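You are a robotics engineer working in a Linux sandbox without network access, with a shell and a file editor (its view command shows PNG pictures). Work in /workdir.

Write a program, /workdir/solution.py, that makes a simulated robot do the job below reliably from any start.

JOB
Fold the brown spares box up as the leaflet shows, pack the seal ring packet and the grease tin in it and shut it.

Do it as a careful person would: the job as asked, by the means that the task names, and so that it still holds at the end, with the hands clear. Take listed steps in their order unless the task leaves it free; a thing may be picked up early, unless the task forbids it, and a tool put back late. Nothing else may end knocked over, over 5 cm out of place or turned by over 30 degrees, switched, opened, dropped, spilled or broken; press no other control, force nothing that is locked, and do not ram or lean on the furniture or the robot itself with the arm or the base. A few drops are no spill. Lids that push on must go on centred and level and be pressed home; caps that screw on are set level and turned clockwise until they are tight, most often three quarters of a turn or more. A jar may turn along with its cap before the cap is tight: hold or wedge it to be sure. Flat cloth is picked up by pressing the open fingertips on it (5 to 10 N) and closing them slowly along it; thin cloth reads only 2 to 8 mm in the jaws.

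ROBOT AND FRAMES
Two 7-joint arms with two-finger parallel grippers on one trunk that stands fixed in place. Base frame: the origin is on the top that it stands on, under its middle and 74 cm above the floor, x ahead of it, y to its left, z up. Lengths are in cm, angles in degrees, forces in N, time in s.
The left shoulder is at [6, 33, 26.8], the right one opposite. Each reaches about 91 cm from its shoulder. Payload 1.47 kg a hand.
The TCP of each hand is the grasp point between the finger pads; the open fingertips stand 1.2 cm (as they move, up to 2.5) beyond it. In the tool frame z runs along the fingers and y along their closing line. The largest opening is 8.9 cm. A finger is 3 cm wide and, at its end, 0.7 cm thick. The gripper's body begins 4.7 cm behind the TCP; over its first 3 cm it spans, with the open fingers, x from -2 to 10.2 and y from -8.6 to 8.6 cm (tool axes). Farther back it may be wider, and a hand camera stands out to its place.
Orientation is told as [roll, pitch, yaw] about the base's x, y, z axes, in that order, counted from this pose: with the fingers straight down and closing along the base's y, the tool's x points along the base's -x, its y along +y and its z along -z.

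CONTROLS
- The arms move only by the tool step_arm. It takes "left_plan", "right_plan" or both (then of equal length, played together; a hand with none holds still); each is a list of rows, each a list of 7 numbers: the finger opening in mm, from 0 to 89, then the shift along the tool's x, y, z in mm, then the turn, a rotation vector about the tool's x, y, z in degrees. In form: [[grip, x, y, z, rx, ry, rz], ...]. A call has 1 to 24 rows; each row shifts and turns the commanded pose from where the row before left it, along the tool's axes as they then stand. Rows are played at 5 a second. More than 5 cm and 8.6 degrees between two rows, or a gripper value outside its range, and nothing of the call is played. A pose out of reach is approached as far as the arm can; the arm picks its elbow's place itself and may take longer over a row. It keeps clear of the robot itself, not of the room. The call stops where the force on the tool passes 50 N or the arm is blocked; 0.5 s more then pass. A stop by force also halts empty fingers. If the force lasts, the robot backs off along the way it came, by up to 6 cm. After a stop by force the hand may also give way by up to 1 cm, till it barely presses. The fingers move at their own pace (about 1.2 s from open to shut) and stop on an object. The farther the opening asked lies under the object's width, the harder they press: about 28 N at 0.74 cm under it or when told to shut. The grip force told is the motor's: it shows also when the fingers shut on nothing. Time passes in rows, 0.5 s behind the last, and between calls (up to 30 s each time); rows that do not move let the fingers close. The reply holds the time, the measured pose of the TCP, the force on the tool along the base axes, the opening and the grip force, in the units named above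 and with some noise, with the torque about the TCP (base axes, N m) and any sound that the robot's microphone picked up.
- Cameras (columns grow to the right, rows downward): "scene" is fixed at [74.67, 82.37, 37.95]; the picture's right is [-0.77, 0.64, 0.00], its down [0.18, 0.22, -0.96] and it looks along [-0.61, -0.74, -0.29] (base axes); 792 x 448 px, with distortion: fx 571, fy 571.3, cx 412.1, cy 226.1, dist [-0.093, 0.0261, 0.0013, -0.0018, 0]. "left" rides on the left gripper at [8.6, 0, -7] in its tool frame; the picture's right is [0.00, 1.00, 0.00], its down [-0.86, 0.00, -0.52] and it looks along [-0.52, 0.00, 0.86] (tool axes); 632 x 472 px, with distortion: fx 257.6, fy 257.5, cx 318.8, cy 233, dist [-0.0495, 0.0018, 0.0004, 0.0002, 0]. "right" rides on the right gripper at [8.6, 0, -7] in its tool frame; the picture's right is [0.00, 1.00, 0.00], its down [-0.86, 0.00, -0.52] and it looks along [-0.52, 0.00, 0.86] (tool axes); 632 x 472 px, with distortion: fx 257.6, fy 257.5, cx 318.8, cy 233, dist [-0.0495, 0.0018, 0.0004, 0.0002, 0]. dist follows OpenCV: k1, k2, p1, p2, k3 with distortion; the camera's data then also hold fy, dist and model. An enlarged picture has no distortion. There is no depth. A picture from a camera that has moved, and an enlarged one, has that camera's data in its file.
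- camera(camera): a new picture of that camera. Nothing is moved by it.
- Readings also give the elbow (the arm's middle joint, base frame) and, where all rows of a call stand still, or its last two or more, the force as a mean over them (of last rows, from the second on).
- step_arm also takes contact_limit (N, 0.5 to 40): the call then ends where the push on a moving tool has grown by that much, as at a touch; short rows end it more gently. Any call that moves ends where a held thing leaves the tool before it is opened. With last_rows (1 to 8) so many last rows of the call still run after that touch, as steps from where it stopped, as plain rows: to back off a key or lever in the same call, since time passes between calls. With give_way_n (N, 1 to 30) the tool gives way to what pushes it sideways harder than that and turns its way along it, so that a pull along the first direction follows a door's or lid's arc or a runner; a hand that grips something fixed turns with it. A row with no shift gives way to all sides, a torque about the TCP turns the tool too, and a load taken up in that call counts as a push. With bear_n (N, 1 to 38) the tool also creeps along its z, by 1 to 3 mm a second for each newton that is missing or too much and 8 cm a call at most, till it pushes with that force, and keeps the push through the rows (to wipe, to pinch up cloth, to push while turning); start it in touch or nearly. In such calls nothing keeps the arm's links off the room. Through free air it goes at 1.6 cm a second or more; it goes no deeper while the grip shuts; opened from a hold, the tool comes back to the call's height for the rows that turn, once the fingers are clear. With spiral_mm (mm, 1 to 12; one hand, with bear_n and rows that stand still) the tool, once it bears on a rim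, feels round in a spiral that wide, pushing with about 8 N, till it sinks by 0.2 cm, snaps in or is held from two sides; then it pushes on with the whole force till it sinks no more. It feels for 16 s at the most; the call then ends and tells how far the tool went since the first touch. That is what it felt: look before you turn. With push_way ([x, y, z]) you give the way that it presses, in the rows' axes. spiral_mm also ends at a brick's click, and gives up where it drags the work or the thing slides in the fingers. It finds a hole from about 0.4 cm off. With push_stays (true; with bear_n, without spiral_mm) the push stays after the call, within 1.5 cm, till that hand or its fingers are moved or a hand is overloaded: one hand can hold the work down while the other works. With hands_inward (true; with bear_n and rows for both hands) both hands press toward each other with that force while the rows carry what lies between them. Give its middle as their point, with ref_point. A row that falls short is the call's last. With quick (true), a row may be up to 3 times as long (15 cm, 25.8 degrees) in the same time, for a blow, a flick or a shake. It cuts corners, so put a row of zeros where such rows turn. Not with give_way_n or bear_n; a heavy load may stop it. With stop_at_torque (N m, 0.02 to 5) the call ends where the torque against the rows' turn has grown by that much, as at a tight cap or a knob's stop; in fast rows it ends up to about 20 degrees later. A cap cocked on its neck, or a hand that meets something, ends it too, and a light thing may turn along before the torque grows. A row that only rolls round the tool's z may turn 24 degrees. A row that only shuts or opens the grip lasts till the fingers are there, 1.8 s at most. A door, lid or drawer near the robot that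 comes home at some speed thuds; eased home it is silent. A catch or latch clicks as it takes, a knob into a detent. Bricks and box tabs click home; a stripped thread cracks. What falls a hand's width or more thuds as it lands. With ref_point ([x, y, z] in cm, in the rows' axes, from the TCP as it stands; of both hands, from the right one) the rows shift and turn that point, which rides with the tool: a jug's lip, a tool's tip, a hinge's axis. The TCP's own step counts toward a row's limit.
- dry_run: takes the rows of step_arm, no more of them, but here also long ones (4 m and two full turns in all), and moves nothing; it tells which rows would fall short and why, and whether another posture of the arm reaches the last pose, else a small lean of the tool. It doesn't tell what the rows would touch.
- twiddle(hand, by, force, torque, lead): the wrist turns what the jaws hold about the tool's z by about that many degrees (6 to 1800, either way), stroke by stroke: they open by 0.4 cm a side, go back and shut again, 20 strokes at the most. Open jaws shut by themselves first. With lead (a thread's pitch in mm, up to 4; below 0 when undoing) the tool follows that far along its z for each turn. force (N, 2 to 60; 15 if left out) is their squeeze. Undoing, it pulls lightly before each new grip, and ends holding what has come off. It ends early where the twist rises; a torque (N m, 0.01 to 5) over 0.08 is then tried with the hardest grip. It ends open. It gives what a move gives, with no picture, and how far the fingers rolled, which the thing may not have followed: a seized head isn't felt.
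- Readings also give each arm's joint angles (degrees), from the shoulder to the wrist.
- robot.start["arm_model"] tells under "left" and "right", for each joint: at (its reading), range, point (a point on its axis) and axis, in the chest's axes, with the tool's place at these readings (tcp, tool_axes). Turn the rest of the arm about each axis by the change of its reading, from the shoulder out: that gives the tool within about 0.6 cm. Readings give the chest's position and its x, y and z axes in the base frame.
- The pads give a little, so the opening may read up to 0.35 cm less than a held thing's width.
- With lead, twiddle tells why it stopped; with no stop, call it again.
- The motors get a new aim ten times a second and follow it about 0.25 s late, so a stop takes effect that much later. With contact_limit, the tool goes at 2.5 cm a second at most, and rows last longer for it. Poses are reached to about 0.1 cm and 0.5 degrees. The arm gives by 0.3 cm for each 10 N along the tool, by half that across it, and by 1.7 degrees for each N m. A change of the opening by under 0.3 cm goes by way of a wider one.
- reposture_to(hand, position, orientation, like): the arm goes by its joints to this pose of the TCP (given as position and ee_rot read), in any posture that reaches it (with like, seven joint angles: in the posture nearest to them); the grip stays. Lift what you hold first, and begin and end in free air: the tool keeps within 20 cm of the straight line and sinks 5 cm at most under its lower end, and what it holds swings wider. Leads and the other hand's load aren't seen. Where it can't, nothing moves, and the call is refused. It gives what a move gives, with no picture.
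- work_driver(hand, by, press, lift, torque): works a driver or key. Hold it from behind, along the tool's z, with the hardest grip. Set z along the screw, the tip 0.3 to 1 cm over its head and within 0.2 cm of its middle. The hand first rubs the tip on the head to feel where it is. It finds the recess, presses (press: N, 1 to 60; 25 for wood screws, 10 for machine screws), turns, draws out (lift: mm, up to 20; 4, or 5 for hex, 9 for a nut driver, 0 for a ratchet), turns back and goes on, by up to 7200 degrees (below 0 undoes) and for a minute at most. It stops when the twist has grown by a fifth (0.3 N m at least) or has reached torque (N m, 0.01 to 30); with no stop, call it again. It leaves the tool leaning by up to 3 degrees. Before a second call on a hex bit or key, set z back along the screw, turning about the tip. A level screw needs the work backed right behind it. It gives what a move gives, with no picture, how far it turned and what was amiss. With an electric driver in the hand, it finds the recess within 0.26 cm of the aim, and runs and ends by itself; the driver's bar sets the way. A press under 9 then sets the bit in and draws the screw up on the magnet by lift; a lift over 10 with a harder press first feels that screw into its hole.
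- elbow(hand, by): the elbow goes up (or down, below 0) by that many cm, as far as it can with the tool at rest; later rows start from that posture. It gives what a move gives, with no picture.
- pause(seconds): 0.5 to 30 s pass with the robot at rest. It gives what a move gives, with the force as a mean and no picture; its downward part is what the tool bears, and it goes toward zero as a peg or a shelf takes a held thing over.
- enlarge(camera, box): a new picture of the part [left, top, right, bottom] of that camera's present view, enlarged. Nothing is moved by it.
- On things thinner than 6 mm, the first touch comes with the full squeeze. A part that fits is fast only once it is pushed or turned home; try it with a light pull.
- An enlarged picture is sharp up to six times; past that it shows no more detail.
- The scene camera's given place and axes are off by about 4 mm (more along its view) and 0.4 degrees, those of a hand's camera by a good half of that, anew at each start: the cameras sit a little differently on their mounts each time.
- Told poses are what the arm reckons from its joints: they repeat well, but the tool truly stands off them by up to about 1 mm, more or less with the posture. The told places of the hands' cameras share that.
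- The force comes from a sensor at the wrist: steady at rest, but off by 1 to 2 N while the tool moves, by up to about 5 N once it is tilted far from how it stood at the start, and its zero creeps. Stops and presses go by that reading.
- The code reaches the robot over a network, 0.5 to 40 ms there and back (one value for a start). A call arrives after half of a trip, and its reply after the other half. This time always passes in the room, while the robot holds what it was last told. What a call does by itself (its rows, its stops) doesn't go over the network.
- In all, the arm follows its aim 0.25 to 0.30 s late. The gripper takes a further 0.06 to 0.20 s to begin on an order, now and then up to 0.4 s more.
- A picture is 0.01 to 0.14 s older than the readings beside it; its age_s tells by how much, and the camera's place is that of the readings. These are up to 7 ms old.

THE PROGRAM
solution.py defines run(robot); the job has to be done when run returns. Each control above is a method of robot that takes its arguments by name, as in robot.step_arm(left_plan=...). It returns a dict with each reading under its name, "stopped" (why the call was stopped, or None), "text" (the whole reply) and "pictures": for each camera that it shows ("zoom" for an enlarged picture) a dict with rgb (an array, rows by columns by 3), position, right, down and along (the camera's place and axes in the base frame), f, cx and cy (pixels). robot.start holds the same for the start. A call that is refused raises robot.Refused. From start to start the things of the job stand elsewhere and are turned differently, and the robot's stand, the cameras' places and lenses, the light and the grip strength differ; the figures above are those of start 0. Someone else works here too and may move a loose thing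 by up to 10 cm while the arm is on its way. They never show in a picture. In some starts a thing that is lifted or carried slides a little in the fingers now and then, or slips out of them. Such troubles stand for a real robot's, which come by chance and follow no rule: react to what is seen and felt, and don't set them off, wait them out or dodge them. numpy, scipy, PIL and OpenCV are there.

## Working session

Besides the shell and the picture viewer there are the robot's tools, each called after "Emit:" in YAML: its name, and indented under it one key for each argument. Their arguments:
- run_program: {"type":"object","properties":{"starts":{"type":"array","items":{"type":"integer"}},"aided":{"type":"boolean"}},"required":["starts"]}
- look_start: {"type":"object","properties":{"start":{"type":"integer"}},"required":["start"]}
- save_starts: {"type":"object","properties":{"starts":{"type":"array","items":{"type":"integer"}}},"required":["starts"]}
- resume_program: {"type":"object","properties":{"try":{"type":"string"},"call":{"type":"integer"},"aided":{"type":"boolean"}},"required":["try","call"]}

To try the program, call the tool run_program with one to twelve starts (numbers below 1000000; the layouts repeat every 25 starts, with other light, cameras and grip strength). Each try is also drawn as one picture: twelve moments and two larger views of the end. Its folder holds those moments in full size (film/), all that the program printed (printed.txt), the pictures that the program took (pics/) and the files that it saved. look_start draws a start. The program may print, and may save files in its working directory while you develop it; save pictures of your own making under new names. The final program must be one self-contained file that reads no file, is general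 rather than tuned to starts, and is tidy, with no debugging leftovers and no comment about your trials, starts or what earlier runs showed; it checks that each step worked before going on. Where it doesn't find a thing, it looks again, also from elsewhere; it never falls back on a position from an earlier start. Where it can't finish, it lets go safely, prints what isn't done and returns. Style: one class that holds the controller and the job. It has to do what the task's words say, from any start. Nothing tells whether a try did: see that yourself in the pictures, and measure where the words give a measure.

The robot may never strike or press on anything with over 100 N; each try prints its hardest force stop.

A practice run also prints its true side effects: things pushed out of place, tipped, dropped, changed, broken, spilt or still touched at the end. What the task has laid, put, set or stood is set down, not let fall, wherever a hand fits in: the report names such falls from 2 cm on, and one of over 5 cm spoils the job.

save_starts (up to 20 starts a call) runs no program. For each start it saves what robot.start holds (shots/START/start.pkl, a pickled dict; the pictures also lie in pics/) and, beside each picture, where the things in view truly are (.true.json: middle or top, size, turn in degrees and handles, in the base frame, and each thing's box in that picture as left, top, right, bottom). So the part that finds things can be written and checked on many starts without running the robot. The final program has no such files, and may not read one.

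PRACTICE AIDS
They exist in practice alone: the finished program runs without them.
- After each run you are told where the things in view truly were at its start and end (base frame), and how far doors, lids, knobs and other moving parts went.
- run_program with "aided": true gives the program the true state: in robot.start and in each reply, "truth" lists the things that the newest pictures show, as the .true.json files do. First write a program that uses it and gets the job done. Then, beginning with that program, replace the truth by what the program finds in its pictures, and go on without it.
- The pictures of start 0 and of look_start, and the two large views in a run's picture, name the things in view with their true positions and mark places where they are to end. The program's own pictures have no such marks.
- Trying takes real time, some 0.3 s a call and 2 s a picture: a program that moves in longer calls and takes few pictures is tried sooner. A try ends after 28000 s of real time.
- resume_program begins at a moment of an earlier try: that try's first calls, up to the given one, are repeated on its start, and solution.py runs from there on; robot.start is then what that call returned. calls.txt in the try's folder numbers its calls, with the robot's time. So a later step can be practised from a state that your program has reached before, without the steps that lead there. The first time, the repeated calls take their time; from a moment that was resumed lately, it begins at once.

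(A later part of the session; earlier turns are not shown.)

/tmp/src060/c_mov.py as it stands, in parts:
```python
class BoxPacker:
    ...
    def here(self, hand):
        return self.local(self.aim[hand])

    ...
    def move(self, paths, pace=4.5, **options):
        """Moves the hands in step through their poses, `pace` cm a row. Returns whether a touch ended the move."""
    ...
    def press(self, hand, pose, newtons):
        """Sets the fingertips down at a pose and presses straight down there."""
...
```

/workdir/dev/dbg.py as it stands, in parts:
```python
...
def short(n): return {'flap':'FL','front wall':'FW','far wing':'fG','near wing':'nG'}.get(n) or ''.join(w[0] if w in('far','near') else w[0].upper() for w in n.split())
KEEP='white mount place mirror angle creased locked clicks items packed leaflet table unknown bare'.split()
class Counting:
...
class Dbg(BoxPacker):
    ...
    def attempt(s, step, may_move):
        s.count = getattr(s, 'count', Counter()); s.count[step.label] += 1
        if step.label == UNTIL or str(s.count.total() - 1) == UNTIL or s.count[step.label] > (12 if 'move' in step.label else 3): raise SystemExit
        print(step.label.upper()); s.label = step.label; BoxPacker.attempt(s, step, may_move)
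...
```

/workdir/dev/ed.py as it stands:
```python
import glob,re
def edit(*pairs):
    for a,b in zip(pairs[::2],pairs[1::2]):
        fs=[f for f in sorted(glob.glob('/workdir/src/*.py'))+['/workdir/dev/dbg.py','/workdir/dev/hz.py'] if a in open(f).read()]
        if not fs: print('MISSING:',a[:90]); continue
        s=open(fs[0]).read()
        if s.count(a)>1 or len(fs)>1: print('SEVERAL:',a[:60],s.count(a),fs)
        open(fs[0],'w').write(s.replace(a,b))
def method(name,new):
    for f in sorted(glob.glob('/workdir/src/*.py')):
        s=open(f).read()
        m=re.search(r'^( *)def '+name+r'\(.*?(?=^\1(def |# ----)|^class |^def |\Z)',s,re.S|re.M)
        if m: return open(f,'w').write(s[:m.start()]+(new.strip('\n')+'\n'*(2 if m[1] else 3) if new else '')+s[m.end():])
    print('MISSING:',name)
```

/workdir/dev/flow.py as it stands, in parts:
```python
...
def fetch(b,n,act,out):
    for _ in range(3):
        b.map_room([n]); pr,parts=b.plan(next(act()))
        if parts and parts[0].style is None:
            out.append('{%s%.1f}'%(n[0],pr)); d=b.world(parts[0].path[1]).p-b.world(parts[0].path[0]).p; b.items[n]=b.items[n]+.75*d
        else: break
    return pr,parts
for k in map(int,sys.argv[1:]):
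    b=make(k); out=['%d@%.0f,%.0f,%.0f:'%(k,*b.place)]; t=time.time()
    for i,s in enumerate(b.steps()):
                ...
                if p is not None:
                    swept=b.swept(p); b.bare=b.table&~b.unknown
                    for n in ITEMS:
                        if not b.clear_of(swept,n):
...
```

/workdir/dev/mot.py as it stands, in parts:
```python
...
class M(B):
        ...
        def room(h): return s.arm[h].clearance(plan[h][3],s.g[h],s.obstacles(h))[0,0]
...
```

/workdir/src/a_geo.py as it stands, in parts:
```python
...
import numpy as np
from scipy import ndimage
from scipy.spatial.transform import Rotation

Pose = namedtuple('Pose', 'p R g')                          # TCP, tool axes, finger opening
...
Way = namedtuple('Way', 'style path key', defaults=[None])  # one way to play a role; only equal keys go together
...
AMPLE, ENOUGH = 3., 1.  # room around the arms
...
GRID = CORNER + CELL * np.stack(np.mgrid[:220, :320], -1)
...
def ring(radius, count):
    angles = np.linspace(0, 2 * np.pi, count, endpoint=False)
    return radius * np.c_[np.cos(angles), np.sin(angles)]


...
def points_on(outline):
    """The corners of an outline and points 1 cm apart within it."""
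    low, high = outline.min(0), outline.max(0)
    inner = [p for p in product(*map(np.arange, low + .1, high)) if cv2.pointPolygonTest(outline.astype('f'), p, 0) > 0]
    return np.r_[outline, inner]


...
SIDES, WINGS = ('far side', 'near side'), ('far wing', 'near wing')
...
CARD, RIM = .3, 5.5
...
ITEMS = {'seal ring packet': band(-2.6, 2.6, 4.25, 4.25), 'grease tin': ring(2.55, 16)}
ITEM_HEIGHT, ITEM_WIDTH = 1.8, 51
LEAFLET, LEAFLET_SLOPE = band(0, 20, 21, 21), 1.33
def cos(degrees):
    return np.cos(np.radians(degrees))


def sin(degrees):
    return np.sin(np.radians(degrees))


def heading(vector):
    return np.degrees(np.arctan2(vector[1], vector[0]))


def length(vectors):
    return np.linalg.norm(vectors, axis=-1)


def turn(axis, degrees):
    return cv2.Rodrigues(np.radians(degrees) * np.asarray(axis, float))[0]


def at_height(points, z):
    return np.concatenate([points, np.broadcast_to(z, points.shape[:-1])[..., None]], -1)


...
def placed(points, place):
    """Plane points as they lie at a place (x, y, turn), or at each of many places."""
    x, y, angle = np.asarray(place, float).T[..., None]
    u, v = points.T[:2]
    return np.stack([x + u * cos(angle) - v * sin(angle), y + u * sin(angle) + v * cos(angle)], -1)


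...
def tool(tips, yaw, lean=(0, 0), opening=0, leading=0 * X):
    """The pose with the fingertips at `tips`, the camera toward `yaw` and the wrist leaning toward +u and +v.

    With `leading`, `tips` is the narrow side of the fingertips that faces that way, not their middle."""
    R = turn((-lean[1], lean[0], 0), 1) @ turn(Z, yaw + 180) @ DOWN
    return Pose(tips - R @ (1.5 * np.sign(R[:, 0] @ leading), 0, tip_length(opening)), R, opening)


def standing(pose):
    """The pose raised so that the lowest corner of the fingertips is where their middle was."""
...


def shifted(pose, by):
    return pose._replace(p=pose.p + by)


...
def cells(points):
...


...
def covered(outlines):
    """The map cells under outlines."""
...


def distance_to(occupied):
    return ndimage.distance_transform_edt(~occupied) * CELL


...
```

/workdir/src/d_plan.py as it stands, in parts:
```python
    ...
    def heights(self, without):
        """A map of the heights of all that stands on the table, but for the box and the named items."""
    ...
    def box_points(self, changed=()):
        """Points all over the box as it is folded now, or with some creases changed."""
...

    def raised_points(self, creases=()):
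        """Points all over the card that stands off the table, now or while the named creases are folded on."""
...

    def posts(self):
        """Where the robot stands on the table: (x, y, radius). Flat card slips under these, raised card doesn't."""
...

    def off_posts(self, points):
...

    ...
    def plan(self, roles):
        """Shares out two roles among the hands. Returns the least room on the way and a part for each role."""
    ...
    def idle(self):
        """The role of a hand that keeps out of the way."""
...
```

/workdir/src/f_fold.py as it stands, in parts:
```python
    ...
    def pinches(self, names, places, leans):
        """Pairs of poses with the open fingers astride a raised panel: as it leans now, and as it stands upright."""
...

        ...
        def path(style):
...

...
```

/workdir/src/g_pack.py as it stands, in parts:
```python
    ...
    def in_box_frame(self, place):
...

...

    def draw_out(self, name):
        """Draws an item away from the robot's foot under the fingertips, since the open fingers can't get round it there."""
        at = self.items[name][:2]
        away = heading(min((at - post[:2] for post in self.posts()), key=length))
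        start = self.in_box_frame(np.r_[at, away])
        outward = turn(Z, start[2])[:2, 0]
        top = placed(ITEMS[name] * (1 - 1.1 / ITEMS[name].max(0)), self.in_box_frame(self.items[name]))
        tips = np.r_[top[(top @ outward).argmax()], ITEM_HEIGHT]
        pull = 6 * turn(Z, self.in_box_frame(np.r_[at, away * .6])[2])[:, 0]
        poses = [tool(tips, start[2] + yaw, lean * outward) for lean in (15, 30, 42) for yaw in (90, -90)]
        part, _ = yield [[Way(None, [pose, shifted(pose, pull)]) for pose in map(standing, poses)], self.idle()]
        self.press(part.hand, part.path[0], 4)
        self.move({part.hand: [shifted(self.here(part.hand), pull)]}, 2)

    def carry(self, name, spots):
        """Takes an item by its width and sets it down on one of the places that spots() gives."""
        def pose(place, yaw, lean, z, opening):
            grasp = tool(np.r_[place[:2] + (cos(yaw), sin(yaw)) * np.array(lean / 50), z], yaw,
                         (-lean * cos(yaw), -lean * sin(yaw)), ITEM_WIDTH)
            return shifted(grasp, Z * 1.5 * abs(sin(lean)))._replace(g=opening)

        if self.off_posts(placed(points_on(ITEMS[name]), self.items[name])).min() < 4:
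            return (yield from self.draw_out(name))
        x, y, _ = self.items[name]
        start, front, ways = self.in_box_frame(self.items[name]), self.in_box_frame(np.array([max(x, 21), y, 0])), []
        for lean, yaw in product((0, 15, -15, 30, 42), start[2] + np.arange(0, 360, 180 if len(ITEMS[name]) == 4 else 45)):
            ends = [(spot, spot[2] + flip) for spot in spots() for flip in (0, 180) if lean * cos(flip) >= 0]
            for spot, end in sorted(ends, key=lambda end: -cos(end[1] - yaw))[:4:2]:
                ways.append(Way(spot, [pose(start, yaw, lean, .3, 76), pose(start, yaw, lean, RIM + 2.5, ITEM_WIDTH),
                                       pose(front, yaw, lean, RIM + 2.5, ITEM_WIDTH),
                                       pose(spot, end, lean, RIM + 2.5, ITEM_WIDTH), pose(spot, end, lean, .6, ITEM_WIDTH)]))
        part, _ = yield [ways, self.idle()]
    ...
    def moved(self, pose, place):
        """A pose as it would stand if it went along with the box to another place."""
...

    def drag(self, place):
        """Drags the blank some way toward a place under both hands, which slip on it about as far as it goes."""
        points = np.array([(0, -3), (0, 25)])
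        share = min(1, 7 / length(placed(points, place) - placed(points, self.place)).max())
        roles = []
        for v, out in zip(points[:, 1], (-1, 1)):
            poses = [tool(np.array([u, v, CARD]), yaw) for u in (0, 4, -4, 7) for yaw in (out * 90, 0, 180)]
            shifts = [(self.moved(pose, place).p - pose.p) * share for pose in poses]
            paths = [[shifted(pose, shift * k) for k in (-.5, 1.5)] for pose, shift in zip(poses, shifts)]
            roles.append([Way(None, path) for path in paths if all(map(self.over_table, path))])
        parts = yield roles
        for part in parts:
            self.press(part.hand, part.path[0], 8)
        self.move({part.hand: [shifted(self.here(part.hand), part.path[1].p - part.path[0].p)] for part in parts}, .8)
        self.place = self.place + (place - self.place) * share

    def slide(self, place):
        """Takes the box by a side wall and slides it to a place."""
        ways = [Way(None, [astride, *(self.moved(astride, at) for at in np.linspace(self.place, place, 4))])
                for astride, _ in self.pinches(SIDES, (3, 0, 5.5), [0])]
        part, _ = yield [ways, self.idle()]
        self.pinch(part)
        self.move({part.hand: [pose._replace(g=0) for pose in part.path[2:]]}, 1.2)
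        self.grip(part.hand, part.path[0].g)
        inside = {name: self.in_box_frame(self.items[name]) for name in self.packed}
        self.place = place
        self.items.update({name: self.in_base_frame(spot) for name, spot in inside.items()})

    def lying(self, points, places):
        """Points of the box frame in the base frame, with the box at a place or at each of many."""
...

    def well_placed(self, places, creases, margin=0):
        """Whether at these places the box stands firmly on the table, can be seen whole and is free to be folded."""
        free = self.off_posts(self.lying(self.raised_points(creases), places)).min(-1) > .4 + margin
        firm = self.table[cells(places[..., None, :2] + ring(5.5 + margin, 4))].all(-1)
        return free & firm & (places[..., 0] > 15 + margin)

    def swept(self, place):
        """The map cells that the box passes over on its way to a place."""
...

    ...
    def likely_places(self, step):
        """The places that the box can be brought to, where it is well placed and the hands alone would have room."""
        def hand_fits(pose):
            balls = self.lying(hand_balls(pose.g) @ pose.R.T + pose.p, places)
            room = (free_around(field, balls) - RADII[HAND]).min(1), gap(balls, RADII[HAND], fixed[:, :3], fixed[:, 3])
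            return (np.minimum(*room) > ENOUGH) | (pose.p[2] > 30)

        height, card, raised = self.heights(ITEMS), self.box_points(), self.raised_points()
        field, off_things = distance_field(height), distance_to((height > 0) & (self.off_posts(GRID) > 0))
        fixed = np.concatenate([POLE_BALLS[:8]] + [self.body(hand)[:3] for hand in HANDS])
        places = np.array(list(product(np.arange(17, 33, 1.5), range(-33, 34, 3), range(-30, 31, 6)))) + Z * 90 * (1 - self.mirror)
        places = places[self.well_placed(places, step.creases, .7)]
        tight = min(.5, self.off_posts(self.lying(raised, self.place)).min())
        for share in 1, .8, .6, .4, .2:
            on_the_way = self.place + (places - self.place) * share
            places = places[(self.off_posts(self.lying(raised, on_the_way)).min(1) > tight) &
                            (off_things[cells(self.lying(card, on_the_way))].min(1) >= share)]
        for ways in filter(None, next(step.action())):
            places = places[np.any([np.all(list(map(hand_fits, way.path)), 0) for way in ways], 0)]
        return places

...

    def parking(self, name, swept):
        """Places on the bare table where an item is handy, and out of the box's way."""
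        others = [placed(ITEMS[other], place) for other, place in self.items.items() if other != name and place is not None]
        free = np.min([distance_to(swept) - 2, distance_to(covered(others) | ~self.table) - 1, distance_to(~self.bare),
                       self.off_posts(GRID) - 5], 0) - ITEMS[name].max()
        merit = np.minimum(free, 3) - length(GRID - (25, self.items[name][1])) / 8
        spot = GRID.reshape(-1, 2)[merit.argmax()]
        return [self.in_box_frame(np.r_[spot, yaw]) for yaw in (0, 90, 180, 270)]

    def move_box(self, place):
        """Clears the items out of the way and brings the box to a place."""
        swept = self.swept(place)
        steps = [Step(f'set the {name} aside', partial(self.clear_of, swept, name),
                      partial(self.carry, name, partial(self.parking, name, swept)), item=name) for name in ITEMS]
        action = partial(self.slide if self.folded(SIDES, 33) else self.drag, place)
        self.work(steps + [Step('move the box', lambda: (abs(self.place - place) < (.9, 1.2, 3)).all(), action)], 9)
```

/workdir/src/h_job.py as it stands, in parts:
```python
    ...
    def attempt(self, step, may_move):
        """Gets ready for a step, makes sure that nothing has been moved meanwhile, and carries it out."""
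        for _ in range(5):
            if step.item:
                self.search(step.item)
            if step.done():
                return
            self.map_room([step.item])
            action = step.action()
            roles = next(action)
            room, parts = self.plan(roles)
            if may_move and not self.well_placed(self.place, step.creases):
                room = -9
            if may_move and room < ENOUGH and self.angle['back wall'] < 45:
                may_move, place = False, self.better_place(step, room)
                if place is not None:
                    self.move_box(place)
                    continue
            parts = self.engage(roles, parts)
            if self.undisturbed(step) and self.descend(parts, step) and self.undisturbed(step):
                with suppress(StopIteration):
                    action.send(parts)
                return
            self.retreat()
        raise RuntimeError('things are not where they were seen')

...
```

Emit:
resume_program:
  try: "061_start3"
  call: 75
  aided: true

```text
start 3: the program ran to its end; ended at 122 s after 8 calls; force stops 0; side effects: none; picture: runs/062_start3/film.png
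truly, at the start (base frame, cm): brown spares box middle [17.4, 13.3, 0.2], turned -10.0 degrees; seal ring packet middle [20.2, -15.1, 0.9], turned -133.0 degrees; brown spares box inside top [17.4, 13.5, 0.3], turned -10.0 degrees; grease tin middle [8.2, -23.6, 0.9], turned 26.0 degrees; brown spares box right side middle [29.0, 11.2, 0.2], turned to 0.0 degrees (shut 90.0, open 0.0); brown spares box right back ear middle [31.2, 23.3, 0.2], turned to 0.0 degrees (shut 90.0, open 0.0); brown spares box right front ear middle [26.8, -0.8, 0.2], turned to -0.0 degrees (shut 90.0, open 0.0); brown spares box back wall middle [19.6, 25.5, 0.2], turned to -0.0 degrees (shut 90.0, open 0.0); brown spares box front wall middle [15.2, 1.2, 0.2], turned to -0.0 degrees (shut 90.0, open 0.0); brown spares box wall top middle [14.6, -1.7, 0.2], turned to -0.0 degrees (shut 90.0, open 0.0); brown spares box right lid wing middle [32.4, 35.5, 0.2], turned to 0.0 degrees (shut 90.0, open 0.0); brown spares box inner wall middle [14.1, -4.6, 0.2], turned to -0.0 degrees (shut 90.0, open 0.0); brown spares box lid middle [21.7, 37.1, 0.2], turned to 0.0 degrees (shut 90.0, open 0.0); brown spares box left side middle [5.8, 15.5, 0.2], turned to 0.0 degrees (shut 90.0, open 0.0)
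truly, at the end (base frame, cm): brown spares box middle [18.7, 11.5, 0.2], turned -10.0 degrees; seal ring packet middle [20.1, -15.2, 0.9], turned -133.0 degrees; brown spares box inside top [18.7, 11.7, 0.3], turned -10.0 degrees; grease tin middle [8.2, -23.6, 0.9], turned 26.0 degrees; brown spares box lid flap middle [25.0, 46.4, 0.2], turned to 0.2 degrees (shut 90.0, open 0.0); brown spares box lid middle [23.0, 35.3, 0.2], turned to 0.0 degrees (shut 90.0, open 0.0); brown spares box right lid wing middle [33.7, 33.7, 0.2], turned to 0.2 degrees (shut 90.0, open 0.0); brown spares box back wall middle [20.9, 23.7, 0.2], turned to -0.0 degrees (shut 90.0, open 0.0); brown spares box left side middle [7.1, 13.6, 0.2], turned to 0.1 degrees (shut 90.0, open 0.0); brown spares box right side middle [30.3, 9.4, 0.2], turned to 0.1 degrees (shut 90.0, open 0.0); brown spares box front wall middle [16.5, -0.6, 0.2], turned to 0.0 degrees (shut 90.0, open 0.0); brown spares box left back ear middle [9.3, 25.7, 0.2], turned to 0.2 degrees (shut 90.0, open 0.0); brown spares box left lid wing middle [12.5, 37.5, 0.2], turned to 0.1 degrees (shut 90.0, open 0.0); brown spares box right back ear middle [32.5, 21.5, 0.2], turned to 0.0 degrees (shut 90.0, open 0.0); brown spares box wall top middle [15.9, -3.5, 0.2], turned to 0.0 degrees (shut 90.0, open 0.0); brown spares box left front ear middle [4.9, 1.6, 0.2], turned to 0.1 degrees (shut 90.0, open 0.0)
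truly, parts that move: brown spares box right side turns from 90 (shut) to 0 (open) degrees: 0 at the start, 0 to 0.1 on the way, 0.1 at the end; brown spares box right back ear turns from 90 (shut) to 0 (open) degrees: 0 at the start, 0 to 0 on the way, 0 at the end; brown spares box right front ear turns from 90 (shut) to 0 (open) degrees: -0 at the start, -0 to 0.1 on the way, 0.1 at the end; brown spares box back wall turns from 90 (shut) to 0 (open) degrees: -0 at the start, -0 to -0 on the way, -0 at the end; brown spares box front wall turns from 90 (shut) to 0 (open) degrees: -0 at the start, -0 to -0 on the way, 0 at the end; brown spares box wall top turns from 90 (shut) to 0 (open) degrees: -0 at the start, -0 to -0 on the way, 0 at the end; brown spares box right lid wing turns from 90 (shut) to 0 (open) degrees: 0 at the start, 0 to 0.2 on the way, 0.2 at the end; brown spares box inner wall turns from 90 (shut) to 0 (open) degrees: -0 at the start, -0 to -0 on the way, 0 at the end
```

```bash
cd /workdir && cat runs/062*/log.txt | cut -c1-200 | tail -14
```

```text
[  98.9  -41.5  -87.1  160.1  113.4  -46.1 -119.6][27.2 35.3  2.7][-0.8 -0.9  3.7] [ -53.3  -24.2  129.2  135.    34.6   34.  -120.8][18.1  8.6  2.7][-0.2 -1.4  4.8]
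[  97.6  -42.1  -85.6  160.1  114.2  -46.9 -120.4][27.2 35.3  3.2][ 0.   0.  -0.1] [ -52.7  -23.6  128.4  135.1   33.9   34.4 -120.3][18.1  8.6  3.1][-0.1 -0.1 -0.1]
[  95.9  -42.6  -85.8  159.9  113.8  -47.4 -122.1][27.2 36.   3.1][-0.2  0.1 -0.1] [ -53.5  -24.7  129.1  133.5   34.3   35.2 -120.4][18.1  9.2  3.1][ 0.1 -0.3  0. ]
[  94.1  -43.2  -86.1  159.7  113.4  -47.9 -124. ][27.2 36.8  3.1][ 0.   0.1 -0.1] [ -54.2  -25.9  129.8  131.9   34.9   36.  -120.3][18.1 10.1  3. ][ 0.2  0.  -0.2]
[  92.4  -43.8  -86.3  159.5  113.1  -48.4 -125.8][27.2 37.6  3.1][-0.1  0.1 -0.1] [ -55.   -27.   130.5  130.3   35.3   36.8 -120.3][18.1 10.8  3.1][-0.1 -0.1 -0.2]
[  90.7  -44.3  -86.6  159.1  112.7  -48.9 -127.7][27.2 38.4  3.1][-0.1  0.1 -0.1] [ -55.7  -28.1  131.1  128.6   35.7   37.6 -120.2][18.1 11.6  3.1][-0.1  0.   0. ]
[  89.3  -44.9  -87.1  158.7  112.4  -49.4 -129.6][27.2 39.1  3.1][-0.1  0.  -0.1] [ -56.4  -29.2  131.6  127.    36.    38.4 -120. ][18.1 12.2  3. ][-0.2 -0.2  0. ]
[  87.6  -45.4  -87.3  158.5  112.1  -49.9 -131.4][27.2 39.9  3.1][-0.2  0.1 -0.2] [ -57.   -30.3  132.2  125.3   36.4   39.2 -119.8][18.1 13.1  3. ][ 0.  -0.3 -0.3]
[  86.4  -45.9  -87.9  157.8  111.8  -50.5 -133.3][27.2 40.6  3.1][-0.1  0.2 -0.2] [ -57.7  -31.3  132.7  123.6   36.6   40.  -119.7][18.1 13.8  3. ][-0.2 -0.3  0.2]
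END t122 real 5 cpu 0
```

```bash
cd /workdir && cat > /tmp/e.py <<'E'
exec(open('dev/ed.py').read())
method('draw_out','''
    def draw_out(self, name):
        """Draws an item out into the open under the fingertips, since the open hand can't get round it where it lies."""
        at, start = self.items[name][:2], self.in_box_frame(self.items[name])
        ends = at + ring(7, 24)
        merit = self.off_posts(ends) + ends[:, 0] / 2 + np.minimum(0, self.leeway(name, self.swept(self.place)))[cells(ends)]
        merit[~self.table[cells(ends[:, None] + ring(4, 4))].all(1)] = -99
        pull = (self.in_box_frame(np.r_[ends[merit.argmax()], 0]) - start) * (1, 1, 0)
        away = self.in_box_frame(np.r_[at, heading(min(at - self.posts()[:, :2], key=length))])[2]
        top, ways = placed(ITEMS[name] * (1 - 1.3 / ITEMS[name].max(0)), start), []
        for (facing, share), lean, yaw in product(((heading(pull), 0), (away, 1)), (15, 30, 42), (90, -90, 180)):
            outward = turn(Z, facing)[:2, 0]
            tips = np.r_[start[:2] + (top[(top @ outward).argmax()] - start[:2]) * share, ITEM_HEIGHT]
            pose = standing(tool(tips, facing + yaw, lean * outward))
            ways.append(Way(None, [pose, shifted(pose, pull)]))
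        part, _ = yield [ways, self.idle()]
        self.press(part.hand, part.path[0], 6)
        self.move({part.hand: [shifted(self.here(part.hand), pull)]}, contact_limit=12)
''')
edit("(15, 30, 42), (90, -90, 180))","(15, 30, 42), (90, -90))",
"""        if self.off_posts(placed(points_on(ITEMS[name]), self.items[name])).min() < 4:
            return (yield from self.draw_out(name))
""","",
"""            if may_move and not self.well_placed(self.place, step.creases):""",
"""            if step.item and self.cramped(step.item, room):
                action = self.draw_out(step.item)
                roles, parts = next(action), None
            if may_move and not self.well_placed(self.place, step.creases):""",
"""    def draw_out(self, name):""",'''    def leeway(self, name, taken):
        """A map of how far an item would keep off these cells, the other item and all that isn't bare table."""
        others = [placed(ITEMS[other], place) for other, place in self.items.items() if other != name and place is not None]
        return distance_to(taken | covered(others) | ~self.table | ~self.bare) - ITEMS[name].max()

    def cramped(self, name, room):
        """Whether an item lies too near to where the robot stands to be taken with so much room."""
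        return self.off_posts(placed(points_on(ITEMS[name]), self.items[name])).min() < (10 if room < ENOUGH else 4)

    def draw_out(self, name):''')
method('parking','''
    def parking(self, name, swept):
        """Places on the bare table where an item is handy, and well out of the box's way."""
        free = np.minimum(self.leeway(name, swept), self.off_posts(GRID) - 5 - ITEMS[name].max())
        merit = (4 * np.minimum(free, 2.5) + np.minimum(distance_to(swept), 15) / 2 - length(GRID - self.items[name][:2]) / 25
                 - np.maximum(0, abs(GRID[..., 0] - 30) - 14) / 4 - np.maximum(0, length(GRID) - 52) / 3)
        spots = []
        for _ in range(2):
            spots.append(GRID.reshape(-1, 2)[merit.argmax()])
            merit -= 3 * (length(GRID - spots[-1]) < 15)
        return [self.in_box_frame(np.r_[spot, yaw]) for spot in spots for yaw in (0, 90, 180, 270)]
''')
method('drag','''
    def drag(self, place):
        """Drags the flat blank some way toward a place under both hands, which slip on it a little."""
        ends = np.array([(0, -3), (0, 25)])
        share = min(1, 12 / length(placed(ends, place) - placed(ends, self.place)).max())
        place, roles = self.place + (place - self.place) * share, []
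        for out, rows in (-1, (-4, -12)), (1, (26, 18)):
            poses = [tool(np.array([u, v, CARD]), yaw) for u in (0, 4, -4, 7, -7) for v in rows for yaw in (out * 90, 0, 180)]
            paths = [[pose, shifted(pose, 1.1 * (self.moved(pose, place).p - pose.p))] for pose in poses]
            roles.append([Way(None, path) for path in paths if all(map(self.over_table, path))])
        parts = yield roles
        for part in parts:
            self.press(part.hand, part.path[0], 10)
        self.move({part.hand: [shifted(self.here(part.hand), part.path[1].p - part.path[0].p)] for part in parts},
                  contact_limit=15)
        self.place = place
''')
edit("""item=name) for name in ITEMS]
        action""","""item=name)
                 for name in sorted(ITEMS, key=lambda name: self.items[name] is not None and self.cramped(name, 0))]
        action""")
s=open('dev/flow.py').read()
s=s.replace("        if parts and parts[0].style is None:\n","        if b.cramped(n,pr):\n            pr,parts=b.plan(next(b.draw_out(n)))\n            if not parts: break\n").replace("b.items[n]+.75*d","b.items[n]+.85*d").replace("out=['%d@","b.bare=b.table&~b.unknown&(length(GRID-(45,34))>7 if b.mirror<0 else True)&~covered([placed(LEAFLET,b.leaflet)]); out=['%d@").replace("; b.bare=b.table&~b.unknown\n","\n")
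open('dev/flow.py','w').write(s)
E
python3 /tmp/e.py; (timeout 570 python3 dev/flow.py 0 3 7 8 15 21 23 24 5 > /tmp/f1 2>&1 & timeout 570 python3 dev/flow.py 9 11 13 17 18 > /tmp/f2 2>&1; wait); cat /tmp/f1 /tmp/f2
```

```text
0@18,14,12: [24,6,0;-1.0] R S s E e B b Q F L [24,-3,0;2.8] K W G g f p t [24,-6,-18;2.8] h 26s
3@17,13,-10: <s2.8>(24,-35) [24,-6,6;2.3] R S s E e B [24,-6,-6;2.8] b Q F L K W G g f p {g2.6} t h 25s
7@13,16,2: <s1.2>(-9,-22) <g2.2>(22,-37) [20,-6,0;0.2] R S s [20,-3,0;2.8] E e B b1.2 Q [20,-6,30;2.8] F1.4 L [20,-6,0;2.8] K W G g [20,-6,-6;2.8] f {s0.4} p1.0 t h 42s
8@17,16,7: {s2.8} <s2.8>(24,-35) <g1.5>(-5,-20) [24,-6,0;2.1] R S s E e B b Q F L K W G g f p1.5 t h1.2 18s
15@11,-16,2: [20,-6,0;0.1] R S s [20,-6,-12;2.8] E e B b Q F L K1.3 W G [20,-6,0;2.8] g f {s2.8} p-0.0 t [20,0,-12;2.8] h 29s
21@17,15,19: <s2.8>(25,-35) <g1.9>(-5,-20) [24,-6,0;-9.0] R S s E1.5 e B b Q F L K W G g f p t h1.1 18s
23@24,10,1: R S s {s2.8} <s2.2>(23,-40) <g2.2>(32,-42) [24,-6,-6;2.8] E e B b Q F L K W G g f p t h 22s
24@8,17,180: ILL R0.6 ILL S0.7 ILL s1.1 ILL E-9.0 ILL e-9.0 ILL B0.3 ILL b-9.0 ILL Q ILL F-9.0 ILL L-9.0 ILL K-9.0 ILL W0.3 ILL G-0.6 ILL g0.3 ILL f-2.1 {s2.8} {s2.8} p-9.0 t-9.0 ILL h-9.0 23s
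5@16,-2,185: {s2.0} <s2.8>(32,40) <g2.8>(24,42) [22,6,174;1.8] R S s [24,6,168;2.8] E1.0 e [23,6,168;2.8] B [23,-3,168;1.6] b Q F1.2 L [24,6,156;2.4] K W G1.4 g [24,6,174;2.8] f p0.7 t [18,6,186;1.0] h-0.1 44s
9@21,-12,186: {s1.9} {s2.8} <s1.1>(32,40) <g1.5>(20,42) [22,9,180;2.8] R S s [23,0,180;2.4] E e1.0 B1.3 b Q [23,6,180;2.4] F L K [17,6,174;2.8] W G1.4 g [24,9,186;2.4] f p t h 53s
11@17,-8,183: ILL R-9.0 S1.2 s [20,-6,174;2.4] E {g2.8} <g2.7>(26,42) [22,6,174;1.6] e [20,6,162;1.6] B [20,-3,174;2.4] b Q [23,9,162;2.0] F L K W1.2 G g [22,15,180;2.4] f {s2.6} p t [22,9,180;2.4] h-0.1 69s
13@16,-7,173: [20,3,168;-0.1] R S s E e B [23,-3,168;1.0] b [23,3,168;0.6] Q F L [24,9,168;1.6] K [17,6,174;2.8] W1.1 G1.4 g [23,9,180;2.8] f {s2.5} p t [23,12,180;2.8] h 51s
17@17,-10,180: <g2.3>(28,42) [22,6,168;2.8] R S s [26,6,150;2.4] E e B [24,0,168;0.6] b Q [22,6,174;0.6] F L [20,6,180;2.8] K [23,9,162;2.8] W G g1.4 [24,9,180;2.8] f p t h 54s
18@15,-12,183: {s1.2} {s1.2} <s1.3>(32,40) <g0.8>(20,42) [20,12,150;0.2] R S s [23,3,162;2.0] E [22,6,168;2.4] e B <s-2.9>(21,-48) [28,18,162;2.4] b Q F L K [22,12,162;2.8] W [23,12,162;2.8] G g1.3 [20,9,180;2.8] f p-9.0 t [23,18,180;2.8] h 73s
```

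```bash
cd /workdir && cat > /tmp/e.py <<'E'
exec(open('dev/ed.py').read())
edit("(-1, (-4, -12)), (1, (26, 18))","(-1, (-5, -14)), (1, (22, 8))",
"product(np.arange(17, 33, 1.5), range(-33, 34, 3), range(-30, 31, 6))","product(np.arange(11, 36, .75), range(-45, 46, 3), range(-42, 43, 6))",
"""        return free & firm & (places[..., 0] > 15 + margin)""","""        return free & firm""",
"stands firmly on the table, can be seen whole and is free","stands firmly on the table and is free")
E
python3 /tmp/e.py; (timeout 570 python3 dev/flow.py 0 21 24 7 15 > /tmp/f1 2>&1 & timeout 570 python3 dev/flow.py 11 18 13 > /tmp/f2 2>&1; wait); cat /tmp/f1 /tmp/f2
```

```text
bash:  9586 Killed                     timeout 570 python3 dev/flow.py 11 18 13 > /tmp/f2 2>&1
```

```bash
cd /workdir && pkill -f flow.py; cat > /tmp/e.py <<'E'
exec(open('dev/ed.py').read())
edit("from scipy import ndimage\n","from scipy import ndimage\nfrom scipy.spatial import KDTree\n",
"""    def well_placed(self, places, creases, margin=0):""",'''    def card_off_posts(self, places, creases=()):
        """How far the raised card keeps off where the robot stands, with the box at these places."""
        (x, y), angle = np.moveaxis(self.posts()[:, :2] - places[..., None, :2], -1, 0), places[..., 2:]
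        posts = np.stack([(x * cos(angle) + y * sin(angle)) * self.mirror, y * cos(angle) - x * sin(angle)], -1)
        return (KDTree(self.raised_points(creases)[:, :2]).query(posts)[0] - self.posts()[:, 2]).min(-1)

    def well_placed(self, places, creases, margin=0):''',
"free = self.off_posts(self.lying(self.raised_points(creases), places)).min(-1) > .4 + margin","free = self.card_off_posts(places, creases) > .4 + margin",
"height, card, raised = self.heights(ITEMS), self.box_points(), self.raised_points()","height, card = self.heights(ITEMS), self.box_points()\n        card = card[(abs(card[:, 0]) > 8) & (np.arange(len(card)) % 2 == 0) | (abs(card[:, 0]) > 13)]",
"tight = min(.5, self.off_posts(self.lying(raised, self.place)).min())","tight = min(.5, self.card_off_posts(self.place))",
"(self.off_posts(self.lying(raised, on_the_way)).min(1) > tight)","(self.card_off_posts(on_the_way) > tight)")
edit("        card = card[(abs(card[:, 0]) > 8) & (np.arange(len(card)) % 2 == 0) | (abs(card[:, 0]) > 13)]\n","",
"height, card = self.heights(ITEMS), self.box_points()","height, card = self.heights(ITEMS), at_height(rim_of(self.box_points()), 0)",
"def distance_to(occupied):",'''def rim_of(points):
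    """Of points that cover a shape, the two outermost in each strip across it."""
    strips = [points[np.floor(points[:, 1] / 2) == k, :2] for k in np.unique(np.floor(points[:, 1] / 2))]
    return np.concatenate([strip[[strip[:, 0].argmin(), strip[:, 0].argmax()]] for strip in strips])


def distance_to(occupied):''')
E
python3 /tmp/e.py; (/usr/bin/time -f %MkB timeout 500 python3 dev/flow.py 0 21 24 7 15 > /tmp/f1 2>&1 & timeout 500 python3 dev/flow.py 11 18 13 > /tmp/f2 2>&1; wait); cat /tmp/f1 /tmp/f2
```

```text
bash: line 275: /usr/bin/time: No such file or directory
11@17,-8,183: [14,-15,156;-0.0] R1.4 {s2.5} <s1.6>(31,40) {g2.8} <g2.8>(24,42) [22,9,174;0.2] S s [21,-3,174;1.5] E [22,6,174;1.5] e [18,6,180;1.6] B [21,3,174;2.2] b0.9 Q1.5 F L [24,9,168;1.6] K [19,9,168;2.8] W G g1.4 [25,12,174;2.8] f0.6 p0.7 t [23,9,180;1.9] h0.1 78s
18@15,-12,183: {s1.2} {s1.2} <s1.0>(32,40) <g-0.7>(20,42) [17,12,138;2.8] R S s [22,12,138;2.8] E [24,12,168;2.8] e B1.3 [21,0,168;2.2] b Q F1.5 L [23,9,168;2.8] K [22,12,162;2.8] W G g1.4 [21,9,180;2.8] f p t [24,6,174;2.2] h-9.0 58s
13@16,-7,173: [20,3,168;1.6] R S s E e B [23,-3,168;1.0] b [24,3,168;0.6] Q F1.0 L [24,6,156;2.7] K W G g1.3 [26,12,174;2.8] f1.0 {s2.5} p t [25,12,174;2.8] h-0.2 44s
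```

```bash
cd /workdir && cat > /tmp/e.py <<'E'
exec(open('dev/ed.py').read())
edit("self.pinches(SIDES, (3, 0, 5.5), [0])","self.pinches(SIDES, (3, 0, 5.5, -3, -5.5), [0])",
"(12 if 'move' in step.label else 3)","(20 if 'move' in step.label else 5 if step.item else 3) or s.robot.n > 1250",
"KEEP='white","KEEP='squared white")
E
python3 /tmp/e.py; bash dev/mk; (timeout 2400 python3 dev/flow.py 24 0 21 7 15 1 2 4 6 10 12 14 > /tmp/f1 2>&1 &) ; (timeout 2400 python3 dev/flow.py 19 20 22 23 16 > /tmp/f2 2>&1 &); sleep 45; cat /tmp/f2
```

```text
19@19,17,-4: <s2.8>(24,-30) [24,6,0;1.1] R S s E e B b Q F L [24,-6,0;2.8] K W G g f p t [24,-6,0;2.8] h0.9 20s
20@19,-10,-2: R S s [24,-6,-18;2.8] E e B b Q F L K W G g f p t h 22s
```

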